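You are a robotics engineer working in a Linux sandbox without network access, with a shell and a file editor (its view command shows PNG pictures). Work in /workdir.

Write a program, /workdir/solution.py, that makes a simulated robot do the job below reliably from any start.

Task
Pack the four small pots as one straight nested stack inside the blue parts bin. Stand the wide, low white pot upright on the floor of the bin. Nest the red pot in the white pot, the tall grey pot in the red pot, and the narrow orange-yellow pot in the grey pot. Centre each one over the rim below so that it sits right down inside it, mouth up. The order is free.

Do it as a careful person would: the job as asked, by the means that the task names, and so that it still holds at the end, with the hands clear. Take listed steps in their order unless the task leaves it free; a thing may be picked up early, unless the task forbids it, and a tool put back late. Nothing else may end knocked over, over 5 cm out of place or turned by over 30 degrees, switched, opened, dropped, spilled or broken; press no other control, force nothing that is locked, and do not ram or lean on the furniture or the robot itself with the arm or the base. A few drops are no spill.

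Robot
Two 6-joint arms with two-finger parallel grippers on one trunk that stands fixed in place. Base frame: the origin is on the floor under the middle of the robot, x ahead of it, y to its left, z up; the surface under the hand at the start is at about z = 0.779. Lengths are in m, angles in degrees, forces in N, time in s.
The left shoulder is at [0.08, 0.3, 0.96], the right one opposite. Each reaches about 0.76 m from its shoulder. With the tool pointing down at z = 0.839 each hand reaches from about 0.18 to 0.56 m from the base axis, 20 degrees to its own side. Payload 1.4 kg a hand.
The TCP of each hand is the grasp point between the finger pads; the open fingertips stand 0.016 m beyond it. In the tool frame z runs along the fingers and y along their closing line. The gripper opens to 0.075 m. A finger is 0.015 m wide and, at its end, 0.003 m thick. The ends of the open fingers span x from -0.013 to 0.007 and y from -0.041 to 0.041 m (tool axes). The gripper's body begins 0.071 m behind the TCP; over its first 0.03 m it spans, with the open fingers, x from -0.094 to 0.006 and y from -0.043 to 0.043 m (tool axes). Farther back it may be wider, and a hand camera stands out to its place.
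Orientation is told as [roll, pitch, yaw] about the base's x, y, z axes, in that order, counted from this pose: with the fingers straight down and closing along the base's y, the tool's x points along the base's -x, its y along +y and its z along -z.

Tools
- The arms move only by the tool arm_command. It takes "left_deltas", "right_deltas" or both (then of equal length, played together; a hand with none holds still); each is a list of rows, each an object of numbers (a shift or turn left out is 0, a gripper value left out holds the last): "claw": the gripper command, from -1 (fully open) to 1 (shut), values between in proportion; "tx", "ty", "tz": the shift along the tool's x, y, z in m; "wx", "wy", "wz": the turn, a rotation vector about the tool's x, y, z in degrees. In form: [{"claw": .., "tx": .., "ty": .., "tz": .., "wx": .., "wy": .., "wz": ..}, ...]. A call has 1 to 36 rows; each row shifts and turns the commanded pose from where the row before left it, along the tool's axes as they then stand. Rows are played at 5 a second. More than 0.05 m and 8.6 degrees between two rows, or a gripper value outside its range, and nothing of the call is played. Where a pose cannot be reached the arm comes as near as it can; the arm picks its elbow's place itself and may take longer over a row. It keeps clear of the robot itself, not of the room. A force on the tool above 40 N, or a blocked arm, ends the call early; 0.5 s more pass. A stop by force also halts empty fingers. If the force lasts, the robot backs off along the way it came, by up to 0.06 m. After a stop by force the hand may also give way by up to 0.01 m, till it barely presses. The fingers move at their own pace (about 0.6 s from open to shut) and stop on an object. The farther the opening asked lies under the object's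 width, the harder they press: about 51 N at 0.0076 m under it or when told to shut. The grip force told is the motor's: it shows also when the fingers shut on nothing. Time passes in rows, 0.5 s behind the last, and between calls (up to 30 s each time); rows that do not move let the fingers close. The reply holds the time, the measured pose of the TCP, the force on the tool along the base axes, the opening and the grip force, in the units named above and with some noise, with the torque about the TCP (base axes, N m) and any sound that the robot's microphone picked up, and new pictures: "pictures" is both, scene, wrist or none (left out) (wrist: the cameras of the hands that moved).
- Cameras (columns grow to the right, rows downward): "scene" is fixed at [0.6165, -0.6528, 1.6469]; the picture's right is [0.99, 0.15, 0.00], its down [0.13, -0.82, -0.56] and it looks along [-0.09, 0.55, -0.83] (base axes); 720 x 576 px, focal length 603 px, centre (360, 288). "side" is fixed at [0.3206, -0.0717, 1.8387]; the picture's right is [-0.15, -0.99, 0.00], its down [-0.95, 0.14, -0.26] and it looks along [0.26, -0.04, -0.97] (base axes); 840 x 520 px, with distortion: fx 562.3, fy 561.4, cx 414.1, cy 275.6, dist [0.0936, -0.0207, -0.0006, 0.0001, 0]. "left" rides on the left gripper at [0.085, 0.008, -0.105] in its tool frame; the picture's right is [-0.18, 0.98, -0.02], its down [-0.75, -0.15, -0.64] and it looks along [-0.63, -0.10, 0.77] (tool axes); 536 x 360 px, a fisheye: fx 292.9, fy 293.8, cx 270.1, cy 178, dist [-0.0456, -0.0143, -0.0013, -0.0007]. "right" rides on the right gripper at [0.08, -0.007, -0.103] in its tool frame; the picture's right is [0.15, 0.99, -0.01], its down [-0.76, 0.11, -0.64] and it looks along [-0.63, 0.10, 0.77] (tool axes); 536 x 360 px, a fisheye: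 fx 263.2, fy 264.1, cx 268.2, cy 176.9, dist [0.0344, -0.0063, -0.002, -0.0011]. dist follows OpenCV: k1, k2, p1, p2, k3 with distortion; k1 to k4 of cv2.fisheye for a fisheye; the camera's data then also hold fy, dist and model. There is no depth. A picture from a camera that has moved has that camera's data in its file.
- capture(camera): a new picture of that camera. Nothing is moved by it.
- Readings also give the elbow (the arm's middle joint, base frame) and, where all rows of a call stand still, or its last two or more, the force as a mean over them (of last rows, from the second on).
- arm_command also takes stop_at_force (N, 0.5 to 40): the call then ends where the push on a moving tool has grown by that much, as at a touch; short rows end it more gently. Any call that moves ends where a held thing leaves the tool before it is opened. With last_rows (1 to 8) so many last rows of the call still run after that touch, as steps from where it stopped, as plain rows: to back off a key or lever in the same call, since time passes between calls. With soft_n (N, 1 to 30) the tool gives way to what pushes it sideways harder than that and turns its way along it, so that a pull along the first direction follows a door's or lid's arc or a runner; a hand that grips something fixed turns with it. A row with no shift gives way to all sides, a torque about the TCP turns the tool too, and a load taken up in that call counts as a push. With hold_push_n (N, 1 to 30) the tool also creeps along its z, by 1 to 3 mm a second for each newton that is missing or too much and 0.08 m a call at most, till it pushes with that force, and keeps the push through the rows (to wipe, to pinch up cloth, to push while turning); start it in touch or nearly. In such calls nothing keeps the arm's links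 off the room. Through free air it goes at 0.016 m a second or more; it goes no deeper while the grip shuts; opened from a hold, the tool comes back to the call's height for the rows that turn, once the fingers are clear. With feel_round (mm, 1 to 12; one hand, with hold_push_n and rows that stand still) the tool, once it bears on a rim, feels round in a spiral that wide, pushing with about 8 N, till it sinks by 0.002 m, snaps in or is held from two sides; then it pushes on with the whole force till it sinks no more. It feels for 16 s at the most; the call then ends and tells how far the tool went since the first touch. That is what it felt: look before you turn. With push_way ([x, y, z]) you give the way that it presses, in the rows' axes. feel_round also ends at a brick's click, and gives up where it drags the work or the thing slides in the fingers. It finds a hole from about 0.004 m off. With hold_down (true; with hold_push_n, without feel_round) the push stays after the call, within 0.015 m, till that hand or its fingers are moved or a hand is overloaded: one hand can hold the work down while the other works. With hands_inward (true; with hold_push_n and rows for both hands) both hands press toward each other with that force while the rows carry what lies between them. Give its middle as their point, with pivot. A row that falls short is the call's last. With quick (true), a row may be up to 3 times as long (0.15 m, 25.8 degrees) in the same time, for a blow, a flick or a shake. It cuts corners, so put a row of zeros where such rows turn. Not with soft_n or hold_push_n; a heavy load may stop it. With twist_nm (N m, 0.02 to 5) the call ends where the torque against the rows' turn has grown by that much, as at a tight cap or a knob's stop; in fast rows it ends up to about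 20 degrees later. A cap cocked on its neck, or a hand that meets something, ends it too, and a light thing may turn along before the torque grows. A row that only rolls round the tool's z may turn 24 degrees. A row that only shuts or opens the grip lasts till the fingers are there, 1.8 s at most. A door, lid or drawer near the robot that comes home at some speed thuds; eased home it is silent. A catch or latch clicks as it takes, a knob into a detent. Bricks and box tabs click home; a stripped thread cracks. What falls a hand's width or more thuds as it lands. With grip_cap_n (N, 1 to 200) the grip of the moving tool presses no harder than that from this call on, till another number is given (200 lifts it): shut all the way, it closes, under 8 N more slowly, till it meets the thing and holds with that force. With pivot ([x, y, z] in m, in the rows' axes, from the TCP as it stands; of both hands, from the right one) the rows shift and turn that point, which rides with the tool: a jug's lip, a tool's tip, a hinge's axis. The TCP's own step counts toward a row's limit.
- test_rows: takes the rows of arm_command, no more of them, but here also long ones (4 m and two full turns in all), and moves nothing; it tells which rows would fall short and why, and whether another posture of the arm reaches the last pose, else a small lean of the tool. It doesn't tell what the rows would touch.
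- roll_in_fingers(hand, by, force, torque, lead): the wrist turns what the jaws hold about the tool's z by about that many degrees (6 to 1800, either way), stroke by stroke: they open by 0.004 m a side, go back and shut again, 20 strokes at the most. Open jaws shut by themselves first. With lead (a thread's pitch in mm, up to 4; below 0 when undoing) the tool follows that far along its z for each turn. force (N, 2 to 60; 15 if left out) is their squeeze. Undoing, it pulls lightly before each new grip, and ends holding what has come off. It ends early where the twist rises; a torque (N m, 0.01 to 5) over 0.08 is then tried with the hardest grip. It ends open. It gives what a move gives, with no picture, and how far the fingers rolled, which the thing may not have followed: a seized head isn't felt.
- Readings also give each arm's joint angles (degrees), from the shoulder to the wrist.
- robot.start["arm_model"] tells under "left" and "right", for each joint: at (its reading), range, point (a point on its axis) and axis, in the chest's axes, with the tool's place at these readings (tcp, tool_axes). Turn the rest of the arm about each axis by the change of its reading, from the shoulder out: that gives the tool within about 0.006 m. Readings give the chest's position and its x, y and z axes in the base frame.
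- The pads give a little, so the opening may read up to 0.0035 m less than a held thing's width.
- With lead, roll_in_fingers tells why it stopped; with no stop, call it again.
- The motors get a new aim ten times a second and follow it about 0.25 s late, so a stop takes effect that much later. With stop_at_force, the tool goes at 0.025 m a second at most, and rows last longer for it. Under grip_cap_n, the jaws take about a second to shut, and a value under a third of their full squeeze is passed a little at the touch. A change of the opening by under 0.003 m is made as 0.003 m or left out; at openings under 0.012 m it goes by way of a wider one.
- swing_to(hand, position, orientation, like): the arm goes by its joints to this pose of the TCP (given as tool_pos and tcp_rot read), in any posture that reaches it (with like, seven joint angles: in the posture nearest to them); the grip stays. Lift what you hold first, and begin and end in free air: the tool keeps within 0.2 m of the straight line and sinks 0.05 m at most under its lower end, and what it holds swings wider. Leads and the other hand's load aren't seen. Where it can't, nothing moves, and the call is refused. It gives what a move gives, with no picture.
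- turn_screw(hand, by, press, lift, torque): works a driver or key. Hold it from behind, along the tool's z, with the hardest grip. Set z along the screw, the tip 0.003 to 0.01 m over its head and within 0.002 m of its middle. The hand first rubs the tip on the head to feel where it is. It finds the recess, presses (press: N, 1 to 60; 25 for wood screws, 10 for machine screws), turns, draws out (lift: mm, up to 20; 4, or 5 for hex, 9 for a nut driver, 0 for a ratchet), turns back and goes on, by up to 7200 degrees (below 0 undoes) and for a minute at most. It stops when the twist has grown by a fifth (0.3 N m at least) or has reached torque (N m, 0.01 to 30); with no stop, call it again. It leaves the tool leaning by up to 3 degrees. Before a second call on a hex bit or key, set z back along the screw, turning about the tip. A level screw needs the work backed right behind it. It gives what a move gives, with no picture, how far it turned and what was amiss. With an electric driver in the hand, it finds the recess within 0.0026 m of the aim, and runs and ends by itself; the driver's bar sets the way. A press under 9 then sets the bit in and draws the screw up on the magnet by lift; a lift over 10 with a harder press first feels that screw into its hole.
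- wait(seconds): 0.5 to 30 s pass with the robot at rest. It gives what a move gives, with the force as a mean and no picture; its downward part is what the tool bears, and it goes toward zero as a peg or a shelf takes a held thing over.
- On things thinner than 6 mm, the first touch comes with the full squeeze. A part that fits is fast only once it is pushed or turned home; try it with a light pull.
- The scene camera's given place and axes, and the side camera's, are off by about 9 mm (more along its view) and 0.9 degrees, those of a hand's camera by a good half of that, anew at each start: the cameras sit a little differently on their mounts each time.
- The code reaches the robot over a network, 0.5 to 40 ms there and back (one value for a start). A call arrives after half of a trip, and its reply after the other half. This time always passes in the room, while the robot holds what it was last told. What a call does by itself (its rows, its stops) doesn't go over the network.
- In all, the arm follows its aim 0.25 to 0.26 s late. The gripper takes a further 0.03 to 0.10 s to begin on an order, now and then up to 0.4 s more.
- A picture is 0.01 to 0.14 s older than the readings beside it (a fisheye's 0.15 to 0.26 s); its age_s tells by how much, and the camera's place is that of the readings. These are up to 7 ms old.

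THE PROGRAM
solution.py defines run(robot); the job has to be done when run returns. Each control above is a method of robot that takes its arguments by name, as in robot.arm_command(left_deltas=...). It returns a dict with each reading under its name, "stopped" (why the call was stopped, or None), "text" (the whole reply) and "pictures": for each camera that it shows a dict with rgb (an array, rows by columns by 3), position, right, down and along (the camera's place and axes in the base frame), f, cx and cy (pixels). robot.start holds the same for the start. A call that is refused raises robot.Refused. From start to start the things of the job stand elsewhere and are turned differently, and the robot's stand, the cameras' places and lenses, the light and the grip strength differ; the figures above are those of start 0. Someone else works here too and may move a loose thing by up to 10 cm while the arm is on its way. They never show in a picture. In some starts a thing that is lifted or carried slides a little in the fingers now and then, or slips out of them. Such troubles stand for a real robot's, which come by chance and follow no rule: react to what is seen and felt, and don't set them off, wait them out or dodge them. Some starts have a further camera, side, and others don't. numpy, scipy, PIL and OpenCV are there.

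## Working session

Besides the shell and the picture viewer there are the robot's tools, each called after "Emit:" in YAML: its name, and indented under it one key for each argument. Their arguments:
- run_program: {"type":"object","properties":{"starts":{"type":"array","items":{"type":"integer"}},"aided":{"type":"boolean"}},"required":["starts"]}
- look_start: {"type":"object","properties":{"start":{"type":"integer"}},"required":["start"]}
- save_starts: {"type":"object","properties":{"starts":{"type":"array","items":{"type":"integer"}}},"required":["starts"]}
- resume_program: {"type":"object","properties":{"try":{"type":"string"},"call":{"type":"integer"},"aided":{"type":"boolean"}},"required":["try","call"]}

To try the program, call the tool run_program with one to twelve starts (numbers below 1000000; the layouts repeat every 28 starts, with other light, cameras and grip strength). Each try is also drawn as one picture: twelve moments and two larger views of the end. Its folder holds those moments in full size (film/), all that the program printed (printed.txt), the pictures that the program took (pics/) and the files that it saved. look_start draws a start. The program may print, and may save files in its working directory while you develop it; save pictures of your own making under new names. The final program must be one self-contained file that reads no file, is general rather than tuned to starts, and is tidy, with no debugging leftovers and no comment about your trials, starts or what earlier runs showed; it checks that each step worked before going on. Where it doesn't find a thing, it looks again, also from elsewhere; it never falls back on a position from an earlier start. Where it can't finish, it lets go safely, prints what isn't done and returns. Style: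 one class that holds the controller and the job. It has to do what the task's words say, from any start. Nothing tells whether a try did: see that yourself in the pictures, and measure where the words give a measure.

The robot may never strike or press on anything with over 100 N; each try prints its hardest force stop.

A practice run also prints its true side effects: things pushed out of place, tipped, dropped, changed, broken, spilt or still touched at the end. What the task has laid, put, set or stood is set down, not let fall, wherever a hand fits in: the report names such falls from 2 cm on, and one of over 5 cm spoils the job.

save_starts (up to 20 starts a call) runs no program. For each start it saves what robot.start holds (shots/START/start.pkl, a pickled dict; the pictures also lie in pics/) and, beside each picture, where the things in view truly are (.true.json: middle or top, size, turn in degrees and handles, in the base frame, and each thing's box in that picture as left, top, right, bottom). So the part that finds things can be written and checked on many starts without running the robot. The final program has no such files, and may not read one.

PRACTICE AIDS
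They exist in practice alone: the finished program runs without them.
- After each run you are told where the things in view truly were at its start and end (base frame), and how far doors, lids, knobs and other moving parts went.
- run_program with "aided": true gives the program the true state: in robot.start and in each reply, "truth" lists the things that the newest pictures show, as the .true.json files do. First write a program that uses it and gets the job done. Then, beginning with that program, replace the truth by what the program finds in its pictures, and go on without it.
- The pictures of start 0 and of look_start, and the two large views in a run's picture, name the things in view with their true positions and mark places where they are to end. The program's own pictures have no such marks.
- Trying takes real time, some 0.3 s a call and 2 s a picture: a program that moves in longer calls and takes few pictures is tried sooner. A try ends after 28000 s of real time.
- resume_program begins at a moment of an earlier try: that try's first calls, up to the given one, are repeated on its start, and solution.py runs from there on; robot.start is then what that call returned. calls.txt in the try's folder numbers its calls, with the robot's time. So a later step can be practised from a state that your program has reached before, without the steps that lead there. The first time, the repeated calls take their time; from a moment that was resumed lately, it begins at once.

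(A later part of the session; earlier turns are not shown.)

```bash
cd /workdir && ls && cat build.sh && wc -l src/*.py && cat src/a_head.py
```

```text
build.sh
exp
mont.py
o1
o2
pics
runs
shots
show.py
sol_dev.py
solution.py
src
start0
v
cat src/[a-z]_*.py > sol_dev.py
  305 src/a_head.py
  103 src/c_core.py
  196 src/d_see.py
   29 src/e_move.py
    2 src/z_dev.py
  635 total
"""Nest four pots (white, red, grey, orange) as one stack inside the blue parts bin.

One Kalman filter holds the places of the things together with the errors of the
cameras and arms; it is fed by fitting outlines to the pictures.  A sampling planner
chooses grasps that are in reach and clear, and the last centimetres of every pick
and placement are steered by the hand's camera.  Lengths are in m, angles in rad.
"""
import itertools
from types import SimpleNamespace

import cv2
import numpy as np
from scipy import ndimage
from scipy.spatial import ConvexHull
from scipy.spatial.transform import Rotation

DEG = np.pi / 180
UP = np.array([0.0, 0.0, 1.0])
HANDS = ("left", "right")

# The arm: link lengths, the TCP from the wrist's centre, and each joint's lag by friction.
SHOULDER, UPPER_ARM, FOREARM, WRIST = 0.02, 0.264, 0.2522, 0.074
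ELBOW_STRAIGHT = 13.76 * DEG
TCP_OFFSET = np.array([0.044, 0.0, 0.1663])
JOINT_LAG = np.array([0.18, 0.55, 0.45, 0.35, 0.28, 0.28]) * DEG
OPEN = 0.075
# How far the tool may lie from where the joint model puts it.
PLAY = np.array(3 * [0.0025] + 3 * [0.4 * DEG])

# The +y finger in tool axes, y counted from its pad: its outline as the hand's camera
# sees it, and the corners of its solid.
MIRROR = np.array([1.0, -1.0, 1.0])
FINGER_OUTLINE = np.array([
    [-0.0507, 0.0022, -0.0367], [-0.0069, -0.0003, 0.0129], [0.006, 0.0001, 0.0165],
    [0.0068, 0.0029, 0.016], [0.007, 0.0076, -0.0113], [0.0069, 0.0239, -0.0501],
    [0.0038, 0.0256, -0.0653]])
FINGER_SOLID = np.vstack([FINGER_OUTLINE, [[0.004, 0.003, -0.066], [-0.09, 0.003, -0.066],
                                           [-0.09, 0.02, -0.066]]])
PALM_SOLID = np.array(list(itertools.product((-0.094, 0.004), (-0.05, 0.05), (-0.1, -0.062))))

# Nominal shapes; the size of each thing is measured as a scale on them.
# Pots, from the outermost inward: rim radius, foot radius, height.
POTS = {"white": (0.0436, 0.0385, 0.0504), "red": (0.0386, 0.0335, 0.0702),
        "grey": (0.0353, 0.0311, 0.1104), "orange": (0.0319, 0.028, 0.08)}
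# The bin: half width, half length, height, height of the low front, length of the slope.
BIN = (0.0725, 0.111, 0.115, 0.053, 0.048)
FLOOR = 0.004
COLOURED = ("bin", "red", "orange")


# ---------------------------------------------------------------- geometry

def unit(v):
    return v / np.maximum(np.linalg.norm(v, axis=-1, keepdims=True), 1e-12)


def turn(vector):
    """Rotation matrix of a rotation vector."""
    return cv2.Rodrigues(np.asarray(vector, float))[0]


def about(axis, angle):
    """Rotation matrices about the coordinate axis 0, 1 or 2."""
    i, j = (axis + 1) % 3, (axis + 2) % 3
    rot = np.zeros(np.shape(angle) + (3, 3))
    rot[..., axis, axis] = 1
    rot[..., i, i] = rot[..., j, j] = np.cos(angle)
    rot[..., j, i] = np.sin(angle)
    rot[..., i, j] = -rot[..., j, i]
    return rot


def frame(place=(0, 0, 0), rot=np.eye(3)):
    """4 x 4 poses from places and rotation matrices."""
    place = np.asarray(place, float)
    pose = np.zeros(np.broadcast_shapes(place.shape[:-1], rot.shape[:-2]) + (4, 4))
    pose[..., :3, :3], pose[..., :3, 3], pose[..., 3, 3] = rot, place, 1
    return pose


def apply(pose, points):
    return points @ np.swapaxes(pose[..., :3, :3], -1, -2) + pose[..., None, :3, 3]


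def shifted(pose, shift):
    return frame(pose[..., :3, 3] + shift, pose[..., :3, :3])


def nudged(pose, twist):
    """The pose shifted, and turned about its own origin, along the outer axes."""
    return frame(pose[:3, 3] + twist[:3], turn(twist[3:6]) @ pose[:3, :3])


def difference(goal, pose):
    """The twist that nudges the pose to the goal."""
    spin = Rotation.from_matrix(goal[:3, :3] @ pose[:3, :3].T).as_rotvec()
    return np.r_[goal[:3, 3] - pose[:3, 3], spin]


def grid(*axes):
    return np.stack(np.meshgrid(*axes, indexing="ij"), -1).reshape(-1, len(axes))


def midpoints(count):
    return (np.arange(count) + 0.5) / count


def blocked(points, eye, faces, solid):
    """Which points lie behind a solid face of a convex body, seen from the eye."""
    slope = (points - eye) @ faces[:, :3].T + 1e-12
    hit = -(faces[:, :3] @ eye + faces[:, 3]) / slope
    enter, leave = np.where(slope < 0, hit, -np.inf), np.where(slope > 0, hit, np.inf)
    first, last = enter.max(1), leave.min(1)
    return (first < last) & (last > 0) & (
        (first < 1) & solid[enter.argmax(1)] | (last < 1) & solid[leave.argmin(1)])


# ---------------------------------------------------------------- kinematics

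def chain(base, q):
    """Points and axes of the six joints, and the tool's pose."""
    swing = about(2, q[..., 0])
    pitch = np.cumsum(q[..., 1:4], -1)
    upper, fore, hand = (swing @ about(1, angle) for angle in
                         (pitch[..., 0], pitch[..., 1] - ELBOW_STRAIGHT, pitch[..., 2]))
    shoulder = base + SHOULDER * swing[..., 0]
    elbow = shoulder + UPPER_ARM * upper[..., 2]
    wrist = elbow + FOREARM * fore[..., 2]
    centre = wrist + WRIST * hand[..., 2]
    rot = hand @ about(0, q[..., 4]) @ about(2, q[..., 5])
    points = np.stack([base + 0 * elbow, shoulder, elbow, wrist, centre, centre], -2)
    axes = np.stack([swing[..., 2]] + 3 * [swing[..., 1]] + [hand[..., 0], rot[..., 2]], -2)
    return points, axes, frame(centre + rot @ TCP_OFFSET, rot)


def joints_for(base, pose):
    """Joint angles for tool poses, and how much reach is left (below 0: too far)."""
    centre = pose[..., :3, 3] - pose[..., :3, :3] @ TCP_OFFSET - base
    swing = np.arctan2(centre[..., 1], centre[..., 0])
    rot = about(2, -swing) @ pose[..., :3, :3]
    pitch = np.arctan2(rot[..., 0, 2], rot[..., 2, 2]) % (2 * np.pi)
    out = np.hypot(centre[..., 0], centre[..., 1]) - SHOULDER - WRIST * np.sin(pitch)
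    up = centre[..., 2] - WRIST * np.cos(pitch)
    span = np.hypot(out, up)
    bend = np.arccos(np.clip((span ** 2 - UPPER_ARM ** 2 - FOREARM ** 2)
                             / (2 * UPPER_ARM * FOREARM), -1, 1))
    lean = np.arctan2(out, up) - np.arctan2(FOREARM * np.sin(bend),
                                            UPPER_ARM + FOREARM * np.cos(bend))
    elbow = bend + ELBOW_STRAIGHT
    q = np.stack([swing, lean, elbow, pitch - lean - elbow,
                  np.arcsin(np.clip(-rot[..., 1, 2], -1, 1)),
                  np.arctan2(rot[..., 1, 0], rot[..., 1, 1])], -1)
    return q, UPPER_ARM + FOREARM - span


# ---------------------------------------------------------------- pictures

def pixels(view, points):
    """Pixels of points given in the camera's axes."""
    x, y, z = np.moveaxis(points, -1, 0)
    k = view.dist
    if view.fisheye:
        r = np.hypot(x, y) + 1e-9
        angle = np.minimum(np.arctan2(r, z), 1.45)
        s = angle * angle
        gain = angle * (1 + s * (k[0] + s * (k[1] + s * (k[2] + s * k[3])))) / r
        u, v = x * gain, y * gain
    else:
        z = np.maximum(z, 1e-3)
        x, y = x / z, y / z
        s = np.minimum(x * x + y * y, 1.5)
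        gain = 1 + s * (k[0] + s * (k[1] + s * k[4])) + 2 * (k[2] * y + k[3] * x) * (s < 1.5)
        u, v = x * gain + k[3] * s, y * gain + k[2] * s
    return np.stack([u, v], -1) * view.focal + view.centre


def project(view, eye, points):
    return pixels(view, (points - eye[:3, 3]) @ eye[:3, :3])


def project_edges(view, eye, points, tangents):
    """Pixels of edge points and the unit normals there."""
    at = project(view, eye, points)
    along = unit(project(view, eye, points + 1e-3 * tangents) - at)
    return at, along[..., ::-1] * [-1, 1]


def sample(image, at):
    """Bilinear look-up for an array of pixels of any shape."""
    flat = at.reshape(-1, 2).astype(np.float32)
    rows = np.resize(flat, (-(-len(flat) // 512), 512, 2))
    found = cv2.remap(image, rows, None, cv2.INTER_LINEAR, borderMode=cv2.BORDER_CONSTANT)
    return found.reshape(-1, *image.shape[2:])[:len(flat)].reshape(at.shape[:-1] + image.shape[2:])


def make_view(name, picture):
    """A picture with its lens, its edge directions and its colour maps."""
    rgb = np.asarray(picture["rgb"], np.float32)
    image = cv2.GaussianBlur(rgb, (0, 0), 0.7)
    soft = np.log(cv2.GaussianBlur(rgb, (0, 0), 1.0) + 25)
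    gx, gy = cv2.Sobel(soft, -1, 1, 0) / 8, cv2.Sobel(soft, -1, 0, 1) / 8
    xx, xy, yy = (cv2.GaussianBlur(g.sum(2), (0, 0), 0.8) for g in (gx * gx, gx * gy, gy * gy))
    noise = 5 * np.percentile(xx + yy, 40) + 0.012 ** 2
    r, g, b = np.moveaxis(image / (image.sum(2, keepdims=True) + 30), 2, 0)
    tints = {"bin": b - np.maximum(r, g), "red": r - 1.7 * np.maximum(g, b) + 0.04,
             "orange": np.minimum(np.minimum(r - 0.04, 1.4 * g) - 1.45 * b, 2.1 * g - r + 0.1)}
    lit = cv2.morphologyEx((image.max(2) > 14).astype(np.uint8), cv2.MORPH_CLOSE, np.ones((15, 15)))
    u, _, vt = np.linalg.svd(np.column_stack([picture[k] for k in ("right", "down", "along")]))
    return SimpleNamespace(
        name=name, image=image, pose=frame(picture["position"], u @ vt),
        focal=np.array([picture["f"], picture.get("fy", picture["f"])]),
        centre=np.array([picture["cx"], picture["cy"]]) - 0.5,
        dist=np.r_[picture.get("dist", []), np.zeros(5)], fisheye=picture.get("model") == "fisheye",
        grain=np.dstack([xx - yy, 2 * xy]) / (xx + yy + np.float32(noise))[..., None],
        colour={k: np.clip((tint - 0.06) / 0.08, 0, 1) for k, tint in tints.items()},
        valid=cv2.erode(lit, np.ones((7, 7)), borderValue=0).astype(np.float32))


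def edge_support(view, at, normals):
    """Near 1 where the picture has an edge that runs the expected way, else 0 or less."""
    nx, ny = normals[..., 0], normals[..., 1]
    grain = sample(view.grain, at)
    return grain[..., 0] * (nx * nx - ny * ny) + grain[..., 1] * 2 * nx * ny


def nearest_edges(view, at, normals, reach):
    """Offsets along the normals to the likeliest edges, and how distinct these are."""
    steps = np.arange(-reach - 1, reach + 1.01, 0.5)
    side = normals[:, None, ::-1] * [-1.5, 1.5]
    line = at[:, None] + steps[:, None] * normals[:, None]
    shade = sum(sample(view.image, line + k * side) for k in (-1, 0, 1)) / 3
    slope = np.linalg.norm(shade[:, 4:] - shade[:, :-4], axis=2) / (shade.mean((1, 2))[:, None] + 30)
    before, here, after, steps = slope[:, :-2], slope[:, 1:-1], slope[:, 2:], steps[3:-3]
    merit = (here >= before) * (here > after) * here ** 0.7 * np.exp(-(steps / (0.9 * reach)) ** 2)
    best = np.arange(len(at)), merit.argmax(1)
    a, b, c, found = before[best], here[best], after[best], merit[best] > 0
    offset = steps[best[1]] + 0.25 * (a - c) / np.minimum(a - 2 * b + c, -1e-9)
    return np.where(found, offset, 0), found * b * b / (b * b + 0.06 ** 2)


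# ---------------------------------------------------------------- shapes

def polyline(corners, counts):
    """Points along a line of corners, with the line's direction at each."""
    runs = list(zip(corners, np.diff(corners, axis=0), counts))
    return (np.vstack([start + np.outer(midpoints(n), run) for start, run, n in runs]),
            np.vstack([np.tile(unit(run), (n, 1)) for _, run, n in runs]))


def corners_of(name):
    """Corners of a thing's convex hull in its own axes, from the middle of its foot."""
    if name == "bin":
        wide, long, high, front, slope = BIN
        side = ((long, 0), (long, high), (slope - long, high), (-long, front), (-long, 0))
        return np.array([[x, y, z] for x in (-wide, wide) for y, z in side])
    rim, foot, height = POTS[name]
    ring = about(2, 2 * np.pi * midpoints(20))[..., 0]
    return np.vstack([foot * ring, rim * ring + height * UP])


def bin_outline(eye, spacing):
    """Points and tangents of the bin's silhouette; the eye is in the bin's axes."""
    corners = corners_of("bin")
    ahead = unit(corners.mean(0) - eye)
    right = unit(np.cross(ahead, [0.3, 0.5, 0.01]))
    seen = (corners - eye) @ np.column_stack([right, np.cross(ahead, right), ahead])
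    loop = ConvexHull(seen[:, :2] / np.maximum(seen[:, 2:], 1e-3)).vertices[::-1]
    loop = corners[np.r_[loop, loop[0]]]
    lengths = np.linalg.norm(np.diff(loop, axis=0), axis=1)
    points, tangents = polyline(loop, np.ceil(lengths / spacing).astype(int))
    return points, tangents, np.full(len(points), spacing), np.ones(len(points), bool)


def pot_outline(name, eye, count, axis=UP):
    """Points, tangents, lengths and silhouette flags of the edges that a pot shows.

    The eyes, of which there may be many, and the points count from its foot.
    """
    rim, foot, height = POTS[name]
    level = (eye * axis).sum(-1, keepdims=True)
    flat = eye - level * axis
    distance = np.linalg.norm(flat, axis=-1, keepdims=True) + 1e-9
    graze = np.arccos(np.clip((foot + (rim - foot) * level / height) / distance, -1, 1))
    run, one = midpoints(count), np.ones_like(graze)
    near, far = (2 * run - 1) * graze, graze + 2 * run * (np.pi - graze)
    above, below = level > height, level < 0
    parts = [(near, 1, 2 * graze * rim * np.where(above, 1.5, 1), ~above, -1),
             (far, above, 2 * (np.pi - graze) * (rim * above + foot * below), True, 2 * above - 1),
             (near, 0, 2 * graze * foot * (1 if name in COLOURED else 0.5), True, 1),
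             (graze * np.sign(run - 0.5), 2 * run % 1, 2 * height * (graze > 0.3), True, 0)]
    angle, rise, length, outer, sense = (
        np.concatenate([part[k] * one * np.ones(count) for part in parts], -1) for k in range(5))
    toward, axis = (flat / distance)[..., None, :], np.asarray(axis)[..., None, :]
    beside = np.cross(axis, toward)
    cos, sin, rise, sense = (a[..., None] for a in (np.cos(angle), np.sin(angle), rise, sense))
    radial = cos * toward + sin * beside
    slant = radial * (rim - foot) + axis * height
    tangents = np.where(sense == 0, np.sign(sin) * slant / height, sense * (cos * beside - sin * toward))
    return radial * foot + rise * slant, tangents, length / count, outer > 0


def finger_outline(width):
    points, tangents = polyline(FINGER_OUTLINE + [0, width / 2, 0], (8, 3, 3, 5, 8, 3))
    return np.vstack([points, points * MIRROR]), np.vstack([tangents, -tangents * MIRROR])
```

```bash
cd /workdir && cat src/c_core.py src/d_see.py src/e_move.py src/z_dev.py
```

```text
class PotPacker:
    """The controller and the job."""

    def __init__(self, robot):
        self.robot = robot
        self.reading = dict(robot.start)
        self.fixed = [name for name in robot.start["pictures"] if name not in HANDS]
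        self.slots, self.mean, self.cov = {}, np.zeros(0), np.zeros((0, 0))
        self.things, self.arms = {}, {}
        self.believe("bench", [0.015], [0.779])
        for camera in self.fixed:
            self.believe(camera, 3 * [0.009] + 3 * [0.7 * DEG])
        for name in ("bin", *POTS):
            self.believe((name, "scale"), [0.04 if name == "bin" else 0.008], [1.0])
        for hand in HANDS:
            chest = np.array(robot.start["chest position"])
            axis = robot.start["arm_model"][hand]["point"][0]
            arm = self.arms[hand] = SimpleNamespace(
                base=chest + [axis[0], axis[1], 0], q=None, slack=np.zeros(6))
            self.believe((hand, "mount"), 3 * [0.005] + 3 * [0.3 * DEG])
            self.believe((hand, "joints"), np.array([1, 1.2, 2, 2, 2, 3, 1, 1, 1]) * DEG)
            self.believe((hand, "play"), PLAY)
            self.read_arm(hand)
            seen = make_view(hand, robot.start["pictures"][hand])
            arm.mount = np.linalg.inv(chain(arm.base, arm.q)[2]) @ seen.pose
            # The joints' errors turn the tool by degrees but shift it by millimetres only.
            postures = np.array([[0, 27, 93, 60, 0, 0], [0, 45, 60, 30, 0, 0]]) * DEG
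            _, jacobian = self.sensitivity(lambda: np.ravel([self.tool(hand, q)[:3, 3] for q in postures]))
            self.cov = self.cov - self.gain(jacobian, 0.008 ** 2 * np.eye(6)) @ jacobian @ self.cov

    # ------------------------------------------------------------ the estimate

    def believe(self, key, spread, mean=0.0):
        """Start, or start afresh, one block of the estimate."""
        if key not in self.slots:
            self.slots[key] = len(self.mean) + np.arange(len(spread))
            self.mean, self.cov = (np.pad(a, (0, len(spread))) for a in (self.mean, self.cov))
        slot = self.slots[key]
        self.mean[slot] = mean
        self.cov[slot] = self.cov[:, slot] = 0
        self.cov[slot, slot] = np.square(spread)

    def loosen(self, key, spread):
        slot = self.slots[key]
        self.cov[slot, slot] += np.square(spread)

    def value(self, key):
        return self.mean[self.slots[key]]

    def bench(self):
        return self.value("bench")[0]

    def scale(self, name):
        return self.value((name, "scale"))[0]

    def joint_error(self, hand, q):
        """True minus read joint angles: an offset each, and the sag of the pitch joints."""
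        error = self.value((hand, "joints"))
        lever = np.sin(np.cumsum(q[..., 1:4], -1) - [0, ELBOW_STRAIGHT, 0])
        sag = np.zeros_like(q)
        sag[..., 1:4] = error[6:] * (lever @ np.array([[0.6, 0, 0], [0.35, 0.8, 0], [0.1, 0.25, 1]]))
        return error[:6] + sag

    def tool(self, hand, q=None):
        """The true pose of the tool at these joint readings."""
        arm = self.arms[hand]
        q = arm.q if q is None else q
        return nudged(chain(arm.base, q + self.joint_error(hand, q))[2], self.value((hand, "play")))

    def eye(self, view):
        """The true pose of the camera that took a view, while the arms have not moved since."""
        if view.name in HANDS:
            return self.tool(view.name) @ nudged(self.arms[view.name].mount, self.value((view.name, "mount")))
        return nudged(view.pose, self.value(view.name))

    def carrier(self, holder):
        return self.tool(holder) if holder else frame(self.bench() * UP)

    def pose(self, name):
        """Pose of a thing: the middle of its foot, with z toward its mouth."""
        thing = self.things[name]
        return self.carrier(thing.holder) @ nudged(thing.origin, self.value(name))

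    def locate(self, name, pose, spread, holder=None):
        """Take a thing to be about there, at rest or in a hand."""
        self.things[name] = SimpleNamespace(holder=holder, origin=np.linalg.inv(self.carrier(holder)) @ pose)
        self.believe(name, spread)

    def sensitivity(self, function):
        """The function's value, and its Jacobian by the estimate."""
        value = function()
        jacobian = np.zeros((len(value), len(self.mean)))
        for i in np.flatnonzero(np.diag(self.cov) > 0):
            self.mean[i] += 1e-6
            jacobian[:, i] = (function() - value) / 1e-6
            self.mean[i] -= 1e-6
        return value, jacobian

    def gain(self, jacobian, noise):
        spread = jacobian @ self.cov
        return np.linalg.solve(spread @ jacobian.T + noise, spread).T

    # ------------------------------------------------------------ seeing

    def view(self, camera, picture):
        """A view in which the camera's own hand is masked out."""
        view = make_view(camera, picture)
        if camera in HANDS:
            eye = nudged(self.arms[camera].mount, self.value((camera, "mount")))
            finger = FINGER_SOLID + [0, self.reading[camera + "_width"] / 2, 0]
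            pieces = [finger[:5], finger[[0, 4, 5, 6, 7, 8, 9]]]
            mask = np.zeros(view.valid.shape, np.uint8)
            for solid in pieces + [piece * MIRROR for piece in pieces] + [PALM_SOLID]:
                at = project(view, eye, (solid[:, None] + solid).reshape(-1, 3) / 2)
                cv2.fillConvexPoly(mask, cv2.convexHull(np.round(at).astype(np.int32)), 1)
            view.valid *= 1 - cv2.dilate(mask, np.ones((7, 7)))
        return view

    def calibrate_mount(self, hand, picture):
        """Find the hand camera's true place on its bracket from the fingers' outline."""
        view, key = make_view(hand, picture), (hand, "mount")
        points, tangents = finger_outline(self.reading[hand + "_width"])
        mount = self.arms[hand].mount
        normals = project_edges(view, mount, points, tangents)[1]
        shifts = grid(*3 * [np.arange(-0.021, 0.0211, 0.0015)])
        at, shade = project(view, mount, points - shifts[:, None]), np.log(view.image.mean(2) + 20)
        step = np.clip(sample(shade, at - 3 * normals) - sample(shade, at + 3 * normals), -0.6, 0.6)
        prior = self.mean.copy()
        self.mean[self.slots[key][:3]] = shifts[step.mean(1).argmax()]

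        def relative():
            return np.linalg.inv(nudged(mount, self.value(key)))[:3].ravel()

        chain_rule = self.sensitivity(relative)[1]
        for reach in (5, 4, 3, 2, 2):
            cov = self.fit_edges(view, relative(), chain_rule, prior, points, tangents, 2.0, reach)
        self.cov = cov

    def fit_edges(self, view, relative, chain_rule, prior, points, tangents, weights, reach):
        """One step of the iterated filter; moves the mean and returns the covariance."""
        rot, place = np.hsplit(relative.reshape(3, 4), [3])
        seen = points @ rot.T + place.T
        at, normals = project_edges(view, np.eye(4), seen, tangents @ rot.T)
        offsets, distinct = nearest_edges(view, at, normals, reach)
        slope = np.stack([((pixels(view, seen + 1e-5 * e) - at) * normals).sum(1) for e in np.eye(3)], 1)
        jacobian = (1e5 * slope[:, :, None] * np.c_[points, np.ones(len(at))][:, None]).reshape(-1, 12)
        jacobian = jacobian @ chain_rule
        trust = weights * distinct / (1 + (offsets / (0.35 * reach)) ** 2) + 1e-6
        shared = np.c_[0.3 * normals, 0.25 * np.sign(((at - at.mean(0)) * normals).sum(1))]
        gain = self.gain(jacobian, np.diag(0.6 ** 2 / trust) + shared @ shared.T)
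        self.mean = prior + gain @ (offsets + jacobian @ (self.mean - prior))
        cov = self.cov - gain @ jacobian @ self.cov
        return (cov + cov.T) / 2

    def in_sight(self, view, points, own=None):
        """Which points of the room neither a thing nor an arm hides from the camera."""
        eye = self.eye(view)[:3, 3]
        clear = np.ones(len(points), bool)
        for name in self.things:
            if name != own:
                local = apply(np.linalg.inv(self.pose(name)), np.vstack([points, eye])) / self.scale(name)
                faces = ConvexHull(corners_of(name)).equations
                clear &= ~blocked(local[:-1], local[-1], faces, faces[:, 2] < 0.3)
        for hand in HANDS:
            if hand != view.name:
                rays = points - eye
                for centre, radius in zip(*self.arm_balls(hand)):
                    part = np.clip(rays @ (centre - eye) / (rays * rays).sum(1), 0, 1)
                    clear &= np.linalg.norm(eye + part[:, None] * rays - centre, axis=1) > radius
        return clear

    def outline(self, view, name):
        """The edges of a thing that nothing hides, in its own axes, and their share of all."""
        eye, pose, scale = self.eye(view), self.pose(name), self.scale(name)
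        local = apply(np.linalg.inv(pose), eye[None, :3, 3])[0] / scale
        pixel = np.linalg.norm(local - 0.05 * UP) / view.focal[0]
        points, tangents, lengths, outer = (
            bin_outline(local, 6 * pixel) if name == "bin" else pot_outline(name, local, 30))
        weights = np.minimum(lengths / (4 * pixel), 1.5)
        where = apply(pose, scale * points)
        aside = 2.5 * pixel * unit(np.cross(where - eye[:3, 3], tangents @ pose[:3, :3].T))
        keep = self.in_sight(view, np.vstack([where + aside, where - aside]), name).reshape(2, -1).all(0)
        keep &= weights > 0
        return SimpleNamespace(points=points[keep], tangents=tangents[keep], weights=weights[keep],
                               outer=outer[keep], whole=weights.sum())

    def support(self, view, name, points, tangents, outer, middle):
        """How well the picture bears out each edge point (camera axes), and whether it shows it."""
        at, normals = project_edges(view, np.eye(4), points, tangents)
        outward = 2.5 * normals * np.sign(((at - pixels(view, middle)) * normals).sum(-1, keepdims=True))
        merit = edge_support(view, at, normals)
        if name in COLOURED:
            step = sample(view.colour[name], at - outward) - sample(view.colour[name], at + outward)
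            merit = np.where(outer, 0.4 * merit + 0.7 * step - 0.1, 0.6 * merit)
        else:
            merit = merit - sample(sum(view.colour.values()), at - outward) * outer * np.maximum(merit, 0)
        return merit, sample(view.valid, at)

    def register(self, view, name):
        """Fit a thing where it is expected.  True: seen; False: not there; None: cannot tell."""
        def relative():
            pose = np.linalg.inv(self.eye(view)) @ self.pose(name)
            return (pose[:3] * np.r_[3 * [self.scale(name)], 1]).ravel()

        def judge(edges, shifts):
            rot, place = np.hsplit(relative().reshape(3, 4), [3])
            merit, shown = self.support(view, name, edges.points @ rot.T + place.T + shifts[:, None],
                                        edges.tangents @ rot.T, edges.outer,
                                        rot @ middle[:3] + place.T + shifts[:, None])
            return (merit * shown) @ edges.weights, shown @ edges.weights

        middle, still = np.r_[corners_of(name).mean(0), 1], np.zeros((1, 3))
        edges = self.outline(view, name)
        if len(edges.points) < 8 or judge(edges, still)[1][0] < max(8, 0.2 * edges.whole):
            return None
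        value, chain_rule = self.sensitivity(relative)
        centre, moves = value.reshape(3, 4) @ middle, middle @ chain_rule.reshape(3, 4, -1)
        spread = moves @ self.cov @ moves.T + 1e-8 * np.eye(3)
        right = unit(np.cross([0, 1, 0], centre))
        axes = np.array([right, np.cross(unit(centre), right), unit(centre)])
        distance = np.linalg.norm(centre)
        step = distance / view.focal[0] * np.array([1.5, 1.5, distance / 0.04]) * ((2, 2, 0.8) if name == "bin" else 1)
        counts = np.minimum(3.5 * np.sqrt(np.diag(axes @ spread @ axes.T)) / step + 1, (20, 20, 5)).astype(int)
        shifts = grid(*(np.arange(-n, n + 1) for n in counts)) * step @ axes
        surprise = (shifts @ np.linalg.inv(spread) * shifts).sum(1)
        shifts, surprise = shifts[surprise < 25], surprise[surprise < 25]
        merit, shown = judge(edges, shifts)
        best = shifts[np.argmax((merit - 0.15 * shown) / edges.weights.sum() - 0.006 * surprise)]
        prior = self.mean
        self.mean = prior + self.cov @ moves.T @ np.linalg.solve(spread, best)
        for reach in (10, 7, 5, 3, 2, 2) if name == "bin" else (5, 4, 3, 2, 2):
            edges = self.outline(view, name)
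            if len(edges.points) < 8:
                self.mean = prior
                return None
            value = relative()
            shown = sample(view.valid, pixels(view, apply(value.reshape(3, 4), edges.points)))
            cov = self.fit_edges(view, value, chain_rule, prior, edges.points, edges.tangents,
                                 edges.weights * shown, reach)
        (merit,), (shown,) = judge(edges, still)
        self.note("fit", view.name, name, round(merit / (shown + 1e-6), 2), round(shown), round(shown / edges.whole, 2))  # DEV
        if shown > 6 and merit > 0.33 * shown + 1:
            self.cov = cov
            return True
        self.mean = prior
        return False if shown > 0.5 * edges.whole else None

    def evidence(self, views, name, feet, axes=UP):
        """For each view, how much it speaks for a pot with its foot at each of these places."""
        found = np.zeros((len(views), len(feet)))
        axes = np.broadcast_to(axes, feet.shape)
        for row, view in zip(found, views):
            eye = self.eye(view)
            middles = (feet + POTS[name][2] / 2 * axes - eye[:3, 3]) @ eye[:3, :3]
            likely = cv2.dilate(view.colour[name] if name in COLOURED else view.valid, np.ones((35, 35)))
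            chosen = np.flatnonzero(sample(likely, pixels(view, middles)) > 0.5)
            for part in np.array_split(chosen, len(chosen) // 4000 + 1) if len(chosen) else ():
                points, tangents, lengths, outer = pot_outline(name, eye[:3, 3] - feet[part], 10, axes[part])
                merit, shown = self.support(view, name, (points + feet[part, None] - eye[:3, 3]) @ eye[:3, :3],
                                            tangents @ eye[:3, :3], outer, middles[part, None])
                row[part] = (merit * shown * lengths).sum(1) / lengths.sum(1)
        return found

    def find_pot(self, views, name, near, within):
        """Search the bench around a place for a standing pot, and fit it."""
        steps = np.arange(-within, within, 0.004)
        feet = np.c_[grid(steps, steps) + near[:2], np.full(len(steps) ** 2, self.bench())]
        free = np.min([np.linalg.norm(feet - arm.base, axis=1) for arm in self.arms.values()], 0) < 0.95
        for other in self.things:
            if other != name and not self.things[other].holder:
                free &= np.linalg.norm((feet - self.pose(other)[:3, 3])[:, :2], axis=1) > 0.055
        found = np.zeros((len(views), len(feet)))
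        found[:, free] = self.evidence(views, name, feet[free])
        found = ndimage.maximum_filter(found.reshape(-1, len(steps), len(steps)), (1, 3, 3))
        total = ndimage.gaussian_filter(np.maximum(found - 0.15, 0).sum(0), 0.7).ravel()
        self.note("find", name, feet[total.argmax()], total.max(), total[np.linalg.norm(feet - feet[total.argmax()], axis=1) > 0.04].max())  # DEV
        return feet[total.argmax()], total.max()

    def find_bin(self, views):
        """Search for the bin by its colour, then by its outline at each turn."""
        spots = np.c_[grid(np.arange(0, 1.1, 0.01), np.arange(-1, 1, 0.01)), np.full(22000, self.bench())]
        blue = sum(sample(view.colour["bin"], project(view, self.eye(view), spots + 0.06 * UP)) for view in views)
        near = spots[ndimage.gaussian_filter(blue.reshape(110, 200), 6, mode="constant").argmax()]
        places = near + grid(*2 * [np.arange(-0.07, 0.071, 0.005)], [0])
        best = (0.0, None)
        for rot in about(2, np.arange(0, 360, 5) * DEG):
            total = 0
            for view in views:
                eye = self.eye(view)
                points, tangents, _, outer = bin_outline((eye[:3, 3] - near) @ rot, 0.015)
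                middles = (places[:, None] + 0.05 * UP - eye[:3, 3]) @ eye[:3, :3]
                merit, shown = self.support(view, "bin", middles + (points - 0.05 * UP) @ rot.T @ eye[:3, :3],
                                            tangents @ rot.T @ eye[:3, :3], outer, middles)
                total = total + ndimage.grey_dilation((merit * shown).mean(1).reshape(29, 29), 3).ravel()
            if total.max() > best[0]:
                best = (total.max(), frame(places[total.argmax()], rot))
        return best[::-1]

    # ------------------------------------------------------------ moving

    def read_arm(self, hand):
        """Take the joint angles from the readings; a move loosens what is known of the play."""
        arm, sign = self.arms[hand], -1 if hand == "left" else 1
        angles = np.delete(self.reading[hand + "_joint angles"], 2) - [0, 0, 0, 0, 90, 0]
        q = angles * [sign, 1, 1, 1, sign, sign] * DEG
        rot = Rotation.from_euler("xyz", self.reading[hand + "_tcp_rot"], degrees=True).as_matrix()
        points, axes, pose = chain(arm.base, q)
        weight = np.array([1, 1, 1, 0.15, 0.15, 0.15])
        jacobian = (np.c_[np.cross(axes, pose[:3, 3] - points), axes] * weight).T
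        miss = weight * difference(frame(self.reading[hand + "_tool_pos"], rot * [-1, 1, -1]), pose)
        q = q + np.linalg.solve(jacobian.T @ jacobian + 0.005 * np.eye(6), jacobian.T @ miss)
        moved = 0 if arm.q is None else np.abs(q - arm.q).max() / DEG
        if moved > 0.12:
            kept, slot = 0.93 * np.exp(-moved / 60), self.slots[hand, "play"]
            self.mean[slot] *= kept
            self.cov[slot] *= kept
            self.cov[:, slot] *= kept
            self.loosen((hand, "play"), PLAY * np.sqrt(1 - kept ** 2))
        arm.q = q

    def arm_balls(self, hand):
        arm = self.arms[hand]
        points, _, pose = chain(arm.base, arm.q)
        ends = np.vstack([points[1:5], apply(pose, np.array([[-0.044, 0, -0.07]]))])
        centres = polyline(ends, (6, 6, 2, 3))[0]
        return centres, np.full(len(centres), 0.04)

    def note(self, *words):  # DEV
        with open("log.txt", "a") as f, np.printoptions(precision=4, suppress=True, linewidth=200): print(self.reading["clock"], *words, file=f)  # DEV
```

```bash
cd /workdir && cat exp/lib.py exp/e2.py exp/t1.py && cat show.py
```

```text
import numpy as np, pickle, time
from scipy.spatial.transform import Rotation as Rot
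R0=np.diag([-1.,1.,-1.])
def rpy2R(r): return Rot.from_euler('xyz',r,degrees=True).as_matrix()@R0
def R2rpy(R): return Rot.from_matrix(R@R0).as_euler('xyz',degrees=True)
def Rz(a): return Rot.from_euler('z',a,degrees=True).as_matrix()
def Ry(a): return Rot.from_euler('y',a,degrees=True).as_matrix()
def Rx(a): return Rot.from_euler('x',a,degrees=True).as_matrix()
def ori(az,tilt,roll=0): return Rz(az)@Ry(-tilt)@R0@Rz(roll)
class X:
    def __init__(s,robot):
        s.r=robot; s.last=dict(robot.start); s.log=[('start',robot.start)]
        s.cmd={h:s.pose(h) for h in('left','right')}
    def pose(s,h): return np.array(s.last[h+'_tool_pos']),rpy2R(s.last[h+'_tcp_rot'])
    def rec(s,tag,r):
        s.last.update(r); d=dict(s.last); d.pop('arm_model',None); d['cmd']=dict(s.cmd); d['pictures']=r.get('pictures',{}); s.log.append((tag,d)); return r
    def say(s,h,tag=''):
        p,R=s.pose(h); c,C=s.cmd[h]; L=s.last
        print(tag,h,'t',L['clock'],'p',p,'err',np.round((p-c)*1000,1),np.round(Rot.from_matrix(R@C.T).as_rotvec(degrees=True),1),'q',L[h+'_joint angles'],'F',L[h+'_wrist_force'],'w',L[h+'_width'],L[h+'_gripper_force'],L['stopped'])
    def move(s,h,p,R=None,step=.03,ang=7,claw=None,hold=0,tag='',**k):
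        c,C=s.cmd[h]; p=np.array(p,float); R=C if R is None else R
        w=Rot.from_matrix(C.T@R).as_rotvec(degrees=True)
        n=max(1,int(np.ceil(max(np.linalg.norm(p-c)/step,np.linalg.norm(w)/ang))))
        rows=[];Q=C
        for i in range(n):
            t=Q.T@(p-c)/n
            rows.append(dict(tx=t[0],ty=t[1],tz=t[2],wx=w[0]/n,wy=w[1]/n,wz=w[2]/n)); Q=Q@Rot.from_rotvec(w/n,degrees=True).as_matrix()
        rows=[{a:float(b) for a,b in r.items()} for r in rows]+[{'tx':0.}]*hold
        if claw is not None: rows[0]['claw']=claw
        s.cmd[h]=(p,R)
        for i in range(0,len(rows),36):
            r=s.rec(tag,s.r.arm_command(**{h+'_deltas':rows[i:i+36]},**k))
            if r['stopped']: print(r['text']); break
        s.say(h,tag); return r
    def claw(s,h,v,**k):
        r=s.rec('claw',s.r.arm_command(**{h+'_deltas':[{'claw':v},{'tx':0.},{'tx':0.}]},**k)); s.say(h,'claw %.2f'%v); return r
    def cap(s,*cams,tag=''):
        for c in cams: r=s.rec(tag,s.r.capture(camera=c))
        return r
    def save(s): pickle.dump(s.log,open('log.pkl','wb'))
L1,L2,L3=.264,np.hypot(.06,.245),.074; BEND=np.degrees(np.arctan2(.06,.245)); OFF=np.array([.044,0,.1663])
BASE={'left':np.array([.06,.3,.96]),'right':np.array([.06,-.3,.96])}
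def qof(h,a):
    s=-1 if h=='left' else 1
    return np.array([s*a[0],a[1],a[3],a[4],s*(a[5]-90),s*a[6]])
def fk(h,q):
    A=Rz(q[0]); p=BASE[h]+A@[.02,0,0]+A@Ry(q[1])@[0,0,L1]+A@Ry(q[1]+q[2]-BEND)@[0,0,L2]
    B=A@Ry(q[1]+q[2]+q[3]); R=B@Rx(q[4])@Rz(q[5])
    return p+B@[0,0,L3]+R@OFF,R
def ik(h,p,R):
    W=p-R@OFF-BASE[h]; q1=np.degrees(np.arctan2(W[1],W[0])); M=Rz(-q1)@R
    ph=np.arctan2(M[0,2],M[2,2])%(2*np.pi); r=np.hypot(W[0],W[1])-.02-L3*np.sin(ph); z=W[2]-L3*np.cos(ph)
    c=(r*r+z*z-L1*L1-L2*L2)/(2*L1*L2)
    if abs(c)>1: return None
    e=np.arccos(c); q2=np.arctan2(r,z)-np.arctan2(L2*np.sin(e),L1+L2*np.cos(e))
    q2,e,ph=np.degrees([q2,e,ph]); q=np.array([q1,q2,e+BEND,ph-q2-e-BEND,np.degrees(np.arcsin(-M[1,2])),np.degrees(np.arctan2(M[1,0],M[1,1]))])
    if abs(q[3])>87 or abs(q[4])>87 or abs(q[5])>117 or q[2]>170 or q[1]<-80: return None
    return q
def path(s,h,poses,claw=None,hold=0,tag='',quiet=False,**k):
    c,C=s.cmd[h]; rows=[]
    for p,R in poses:
        t=C.T@(p-c); w=Rot.from_matrix(C.T@R).as_rotvec(degrees=True); c,C=p,R
        rows.append(dict(zip(('tx','ty','tz','wx','wy','wz'),map(float,np.r_[t,w]))))
    rows+=[{'tx':0.}]*hold
    if claw is not None: rows[0]['claw']=claw
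    s.cmd[h]=(c,C)
    for i in range(0,len(rows),36):
        r=s.rec(tag,s.r.arm_command(**{h+'_deltas':rows[i:i+36]},**(k if i+36>=len(rows) else {})))
        if r['stopped']: print(r['text'][:300]); break
    if not quiet: s.say(h,tag)
    return r
def jmove(s,h,q,**k):
    q0=ik(h,*s.cmd[h])
    if q0 is None: q0=qof(h,s.last[h+'_joint angles'])
    for n in range(1,200):
        P=[fk(h,q0+(q-q0)*i/n) for i in range(n+1)]
        if all(np.linalg.norm(a[0]-b[0])<.04 and Rot.from_matrix(a[1].T@b[1]).magnitude()<.135 for a,b in zip(P,P[1:])): break
    return s.path(h,P[1:],**k)
X.path=path; X.jmove=jmove
NAMES={'oil pot':'white','spare pot':'red','brush jar':'grey','resin pot':'orange','tote':'tote','parts bin':'bin'}
def truth(r): return {NAMES.get(o['name'],o['name']):o for o in r['truth']}
def run(robot):
    x=X(robot); T=truth(robot.start); zt=T['white']['foot_top_z'][0]
    rng=np.random.default_rng(int(zt*1e4))
    try:
        home={h:np.array([0,-40,130,50,0,0.]) for h in BASE}
        for h in BASE:
            x.move(h,x.cmd[h][0]+[0,0,.1]); x.jmove(h,home[h],tag='home',pictures='wrist',hold=1)
        x.cap('scene','side',tag='home')
        for h in BASE:
            for n in('white','red','grey','orange','tote'):
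                c=np.array(T[n].get('centre',T[n].get('top'))); d=c-BASE[h]; r=np.hypot(*d[:2]); az=np.degrees(np.arctan2(d[1],d[0])); u=np.r_[d[:2]/r,0]
                if r>.85: continue
                k=0
                for i in range(300):
                    tilt=rng.uniform(15,75); roll=rng.choice([0,0,rng.uniform(-110,110)]); R=ori(az+rng.uniform(-20,20),tilt,roll)
                    p=np.r_[c[:2],zt+rng.uniform(.19,.24)]-u*rng.uniform(.05,.22)
                    q=ik(h,p,R)
                    if q is None or q[2]<30 or (p+R@[.085,0,-.105])[2]<zt+.19: continue
                    x.jmove(h,q,tag=n,pictures='wrist',hold=1); k+=1
                    if k==4: break
            x.jmove(h,home[h],tag='home',pictures='wrist',hold=1)
    finally: x.save()
import sys,os,pickle,time; sys.path[:0]=['exp','.']
from vis import loadtruth
from sol_dev import *
np.set_printoptions(precision=1,suppress=True,linewidth=220)
for s in sys.argv[2:]:
    t0=time.time(); st=pickle.load(open(f'shots/{s}/start.pkl','rb')); T=loadtruth(s)
    if sys.argv[1]=='noside': del st['pictures']['side']
    p=PotPacker(SimpleNamespace(start=st)); log=[]; p.note=lambda *w: log.append(w)
    for h in HANDS: p.calibrate_mount(h,st['pictures'][h])
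    views=[p.view(c,st['pictures'][c]) for c in p.fixed]
    pose,sc=p.find_bin(views); p.locate('bin',pose,[.02,.02,0,0,0,.1]); r=[p.register(v,'bin') for v in views]
    out=f"{s} bin {sc:.2f} {(p.pose('bin')[:2,3]-T['tote']['top'][:2])*1000} {(np.degrees(np.arctan2(p.pose('bin')[1,0],p.pose('bin')[0,0]))-T['tote']['yaw']+180)%360-180:.0f}"
    for n in('red','orange','grey','white'):
        foot,sc=p.find_pot(views,n,p.pose('bin')[:3,3],.65); second=log[-1][-1]; p.locate(n,frame(foot),[.015,.015,0,0,0,0]); r+=[p.register(v,n) for v in views]
        out+=f" |{n[0]} {sc:.2f}/{second:.2f} {((p.pose(n)[:2,3]-T[n]['centre'][:2])*1000).round().astype(int)}"
    print(out,'z %.1f'%((p.bench()-T['red']['foot_top_z'][0])*1000),''.join({True:'+',False:'X',None:'.'}[a] for a in r),' '.join('%d'%(w[3]*100) for w in log if w[0]=='fit'),'%.0fs'%(time.time()-t0),flush=True)
import json,pickle,sys,glob,os,numpy as np
N={'oil pot':'W','spare pot':'R','brush jar':'G','resin pot':'O','tote':'B'}
for s in sorted(int(x) for x in os.listdir('shots')):
    T={}
    for f in glob.glob(f'shots/{s}/pics/*.true.json'):
        for o in json.load(open(f))['things']: T[o['name']]=o
    d=pickle.load(open(f'shots/{s}/start.pkl','rb'))
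    out=f"{s:3d} {'S' if 'side' in d['pictures'] else '-'} z0={d['left_tool_pos'][2]:.2f},{d['right_tool_pos'][2]:.2f} "
    for n,k in N.items():
        o=T[n]; c=o.get('centre',o.get('top'))
        out+=f"{k}({c[0]:.2f},{c[1]:+.2f}) {np.hypot(c[0]-.06,c[1]-.3):.2f}/{np.hypot(c[0]-.06,c[1]+.3):.2f} "
    print(out,T['tote']['yaw'],[n for n in T if n not in N and n!='parts bin'], T['oil pot']['size'][0],T['resin pot']['size'][0])
```

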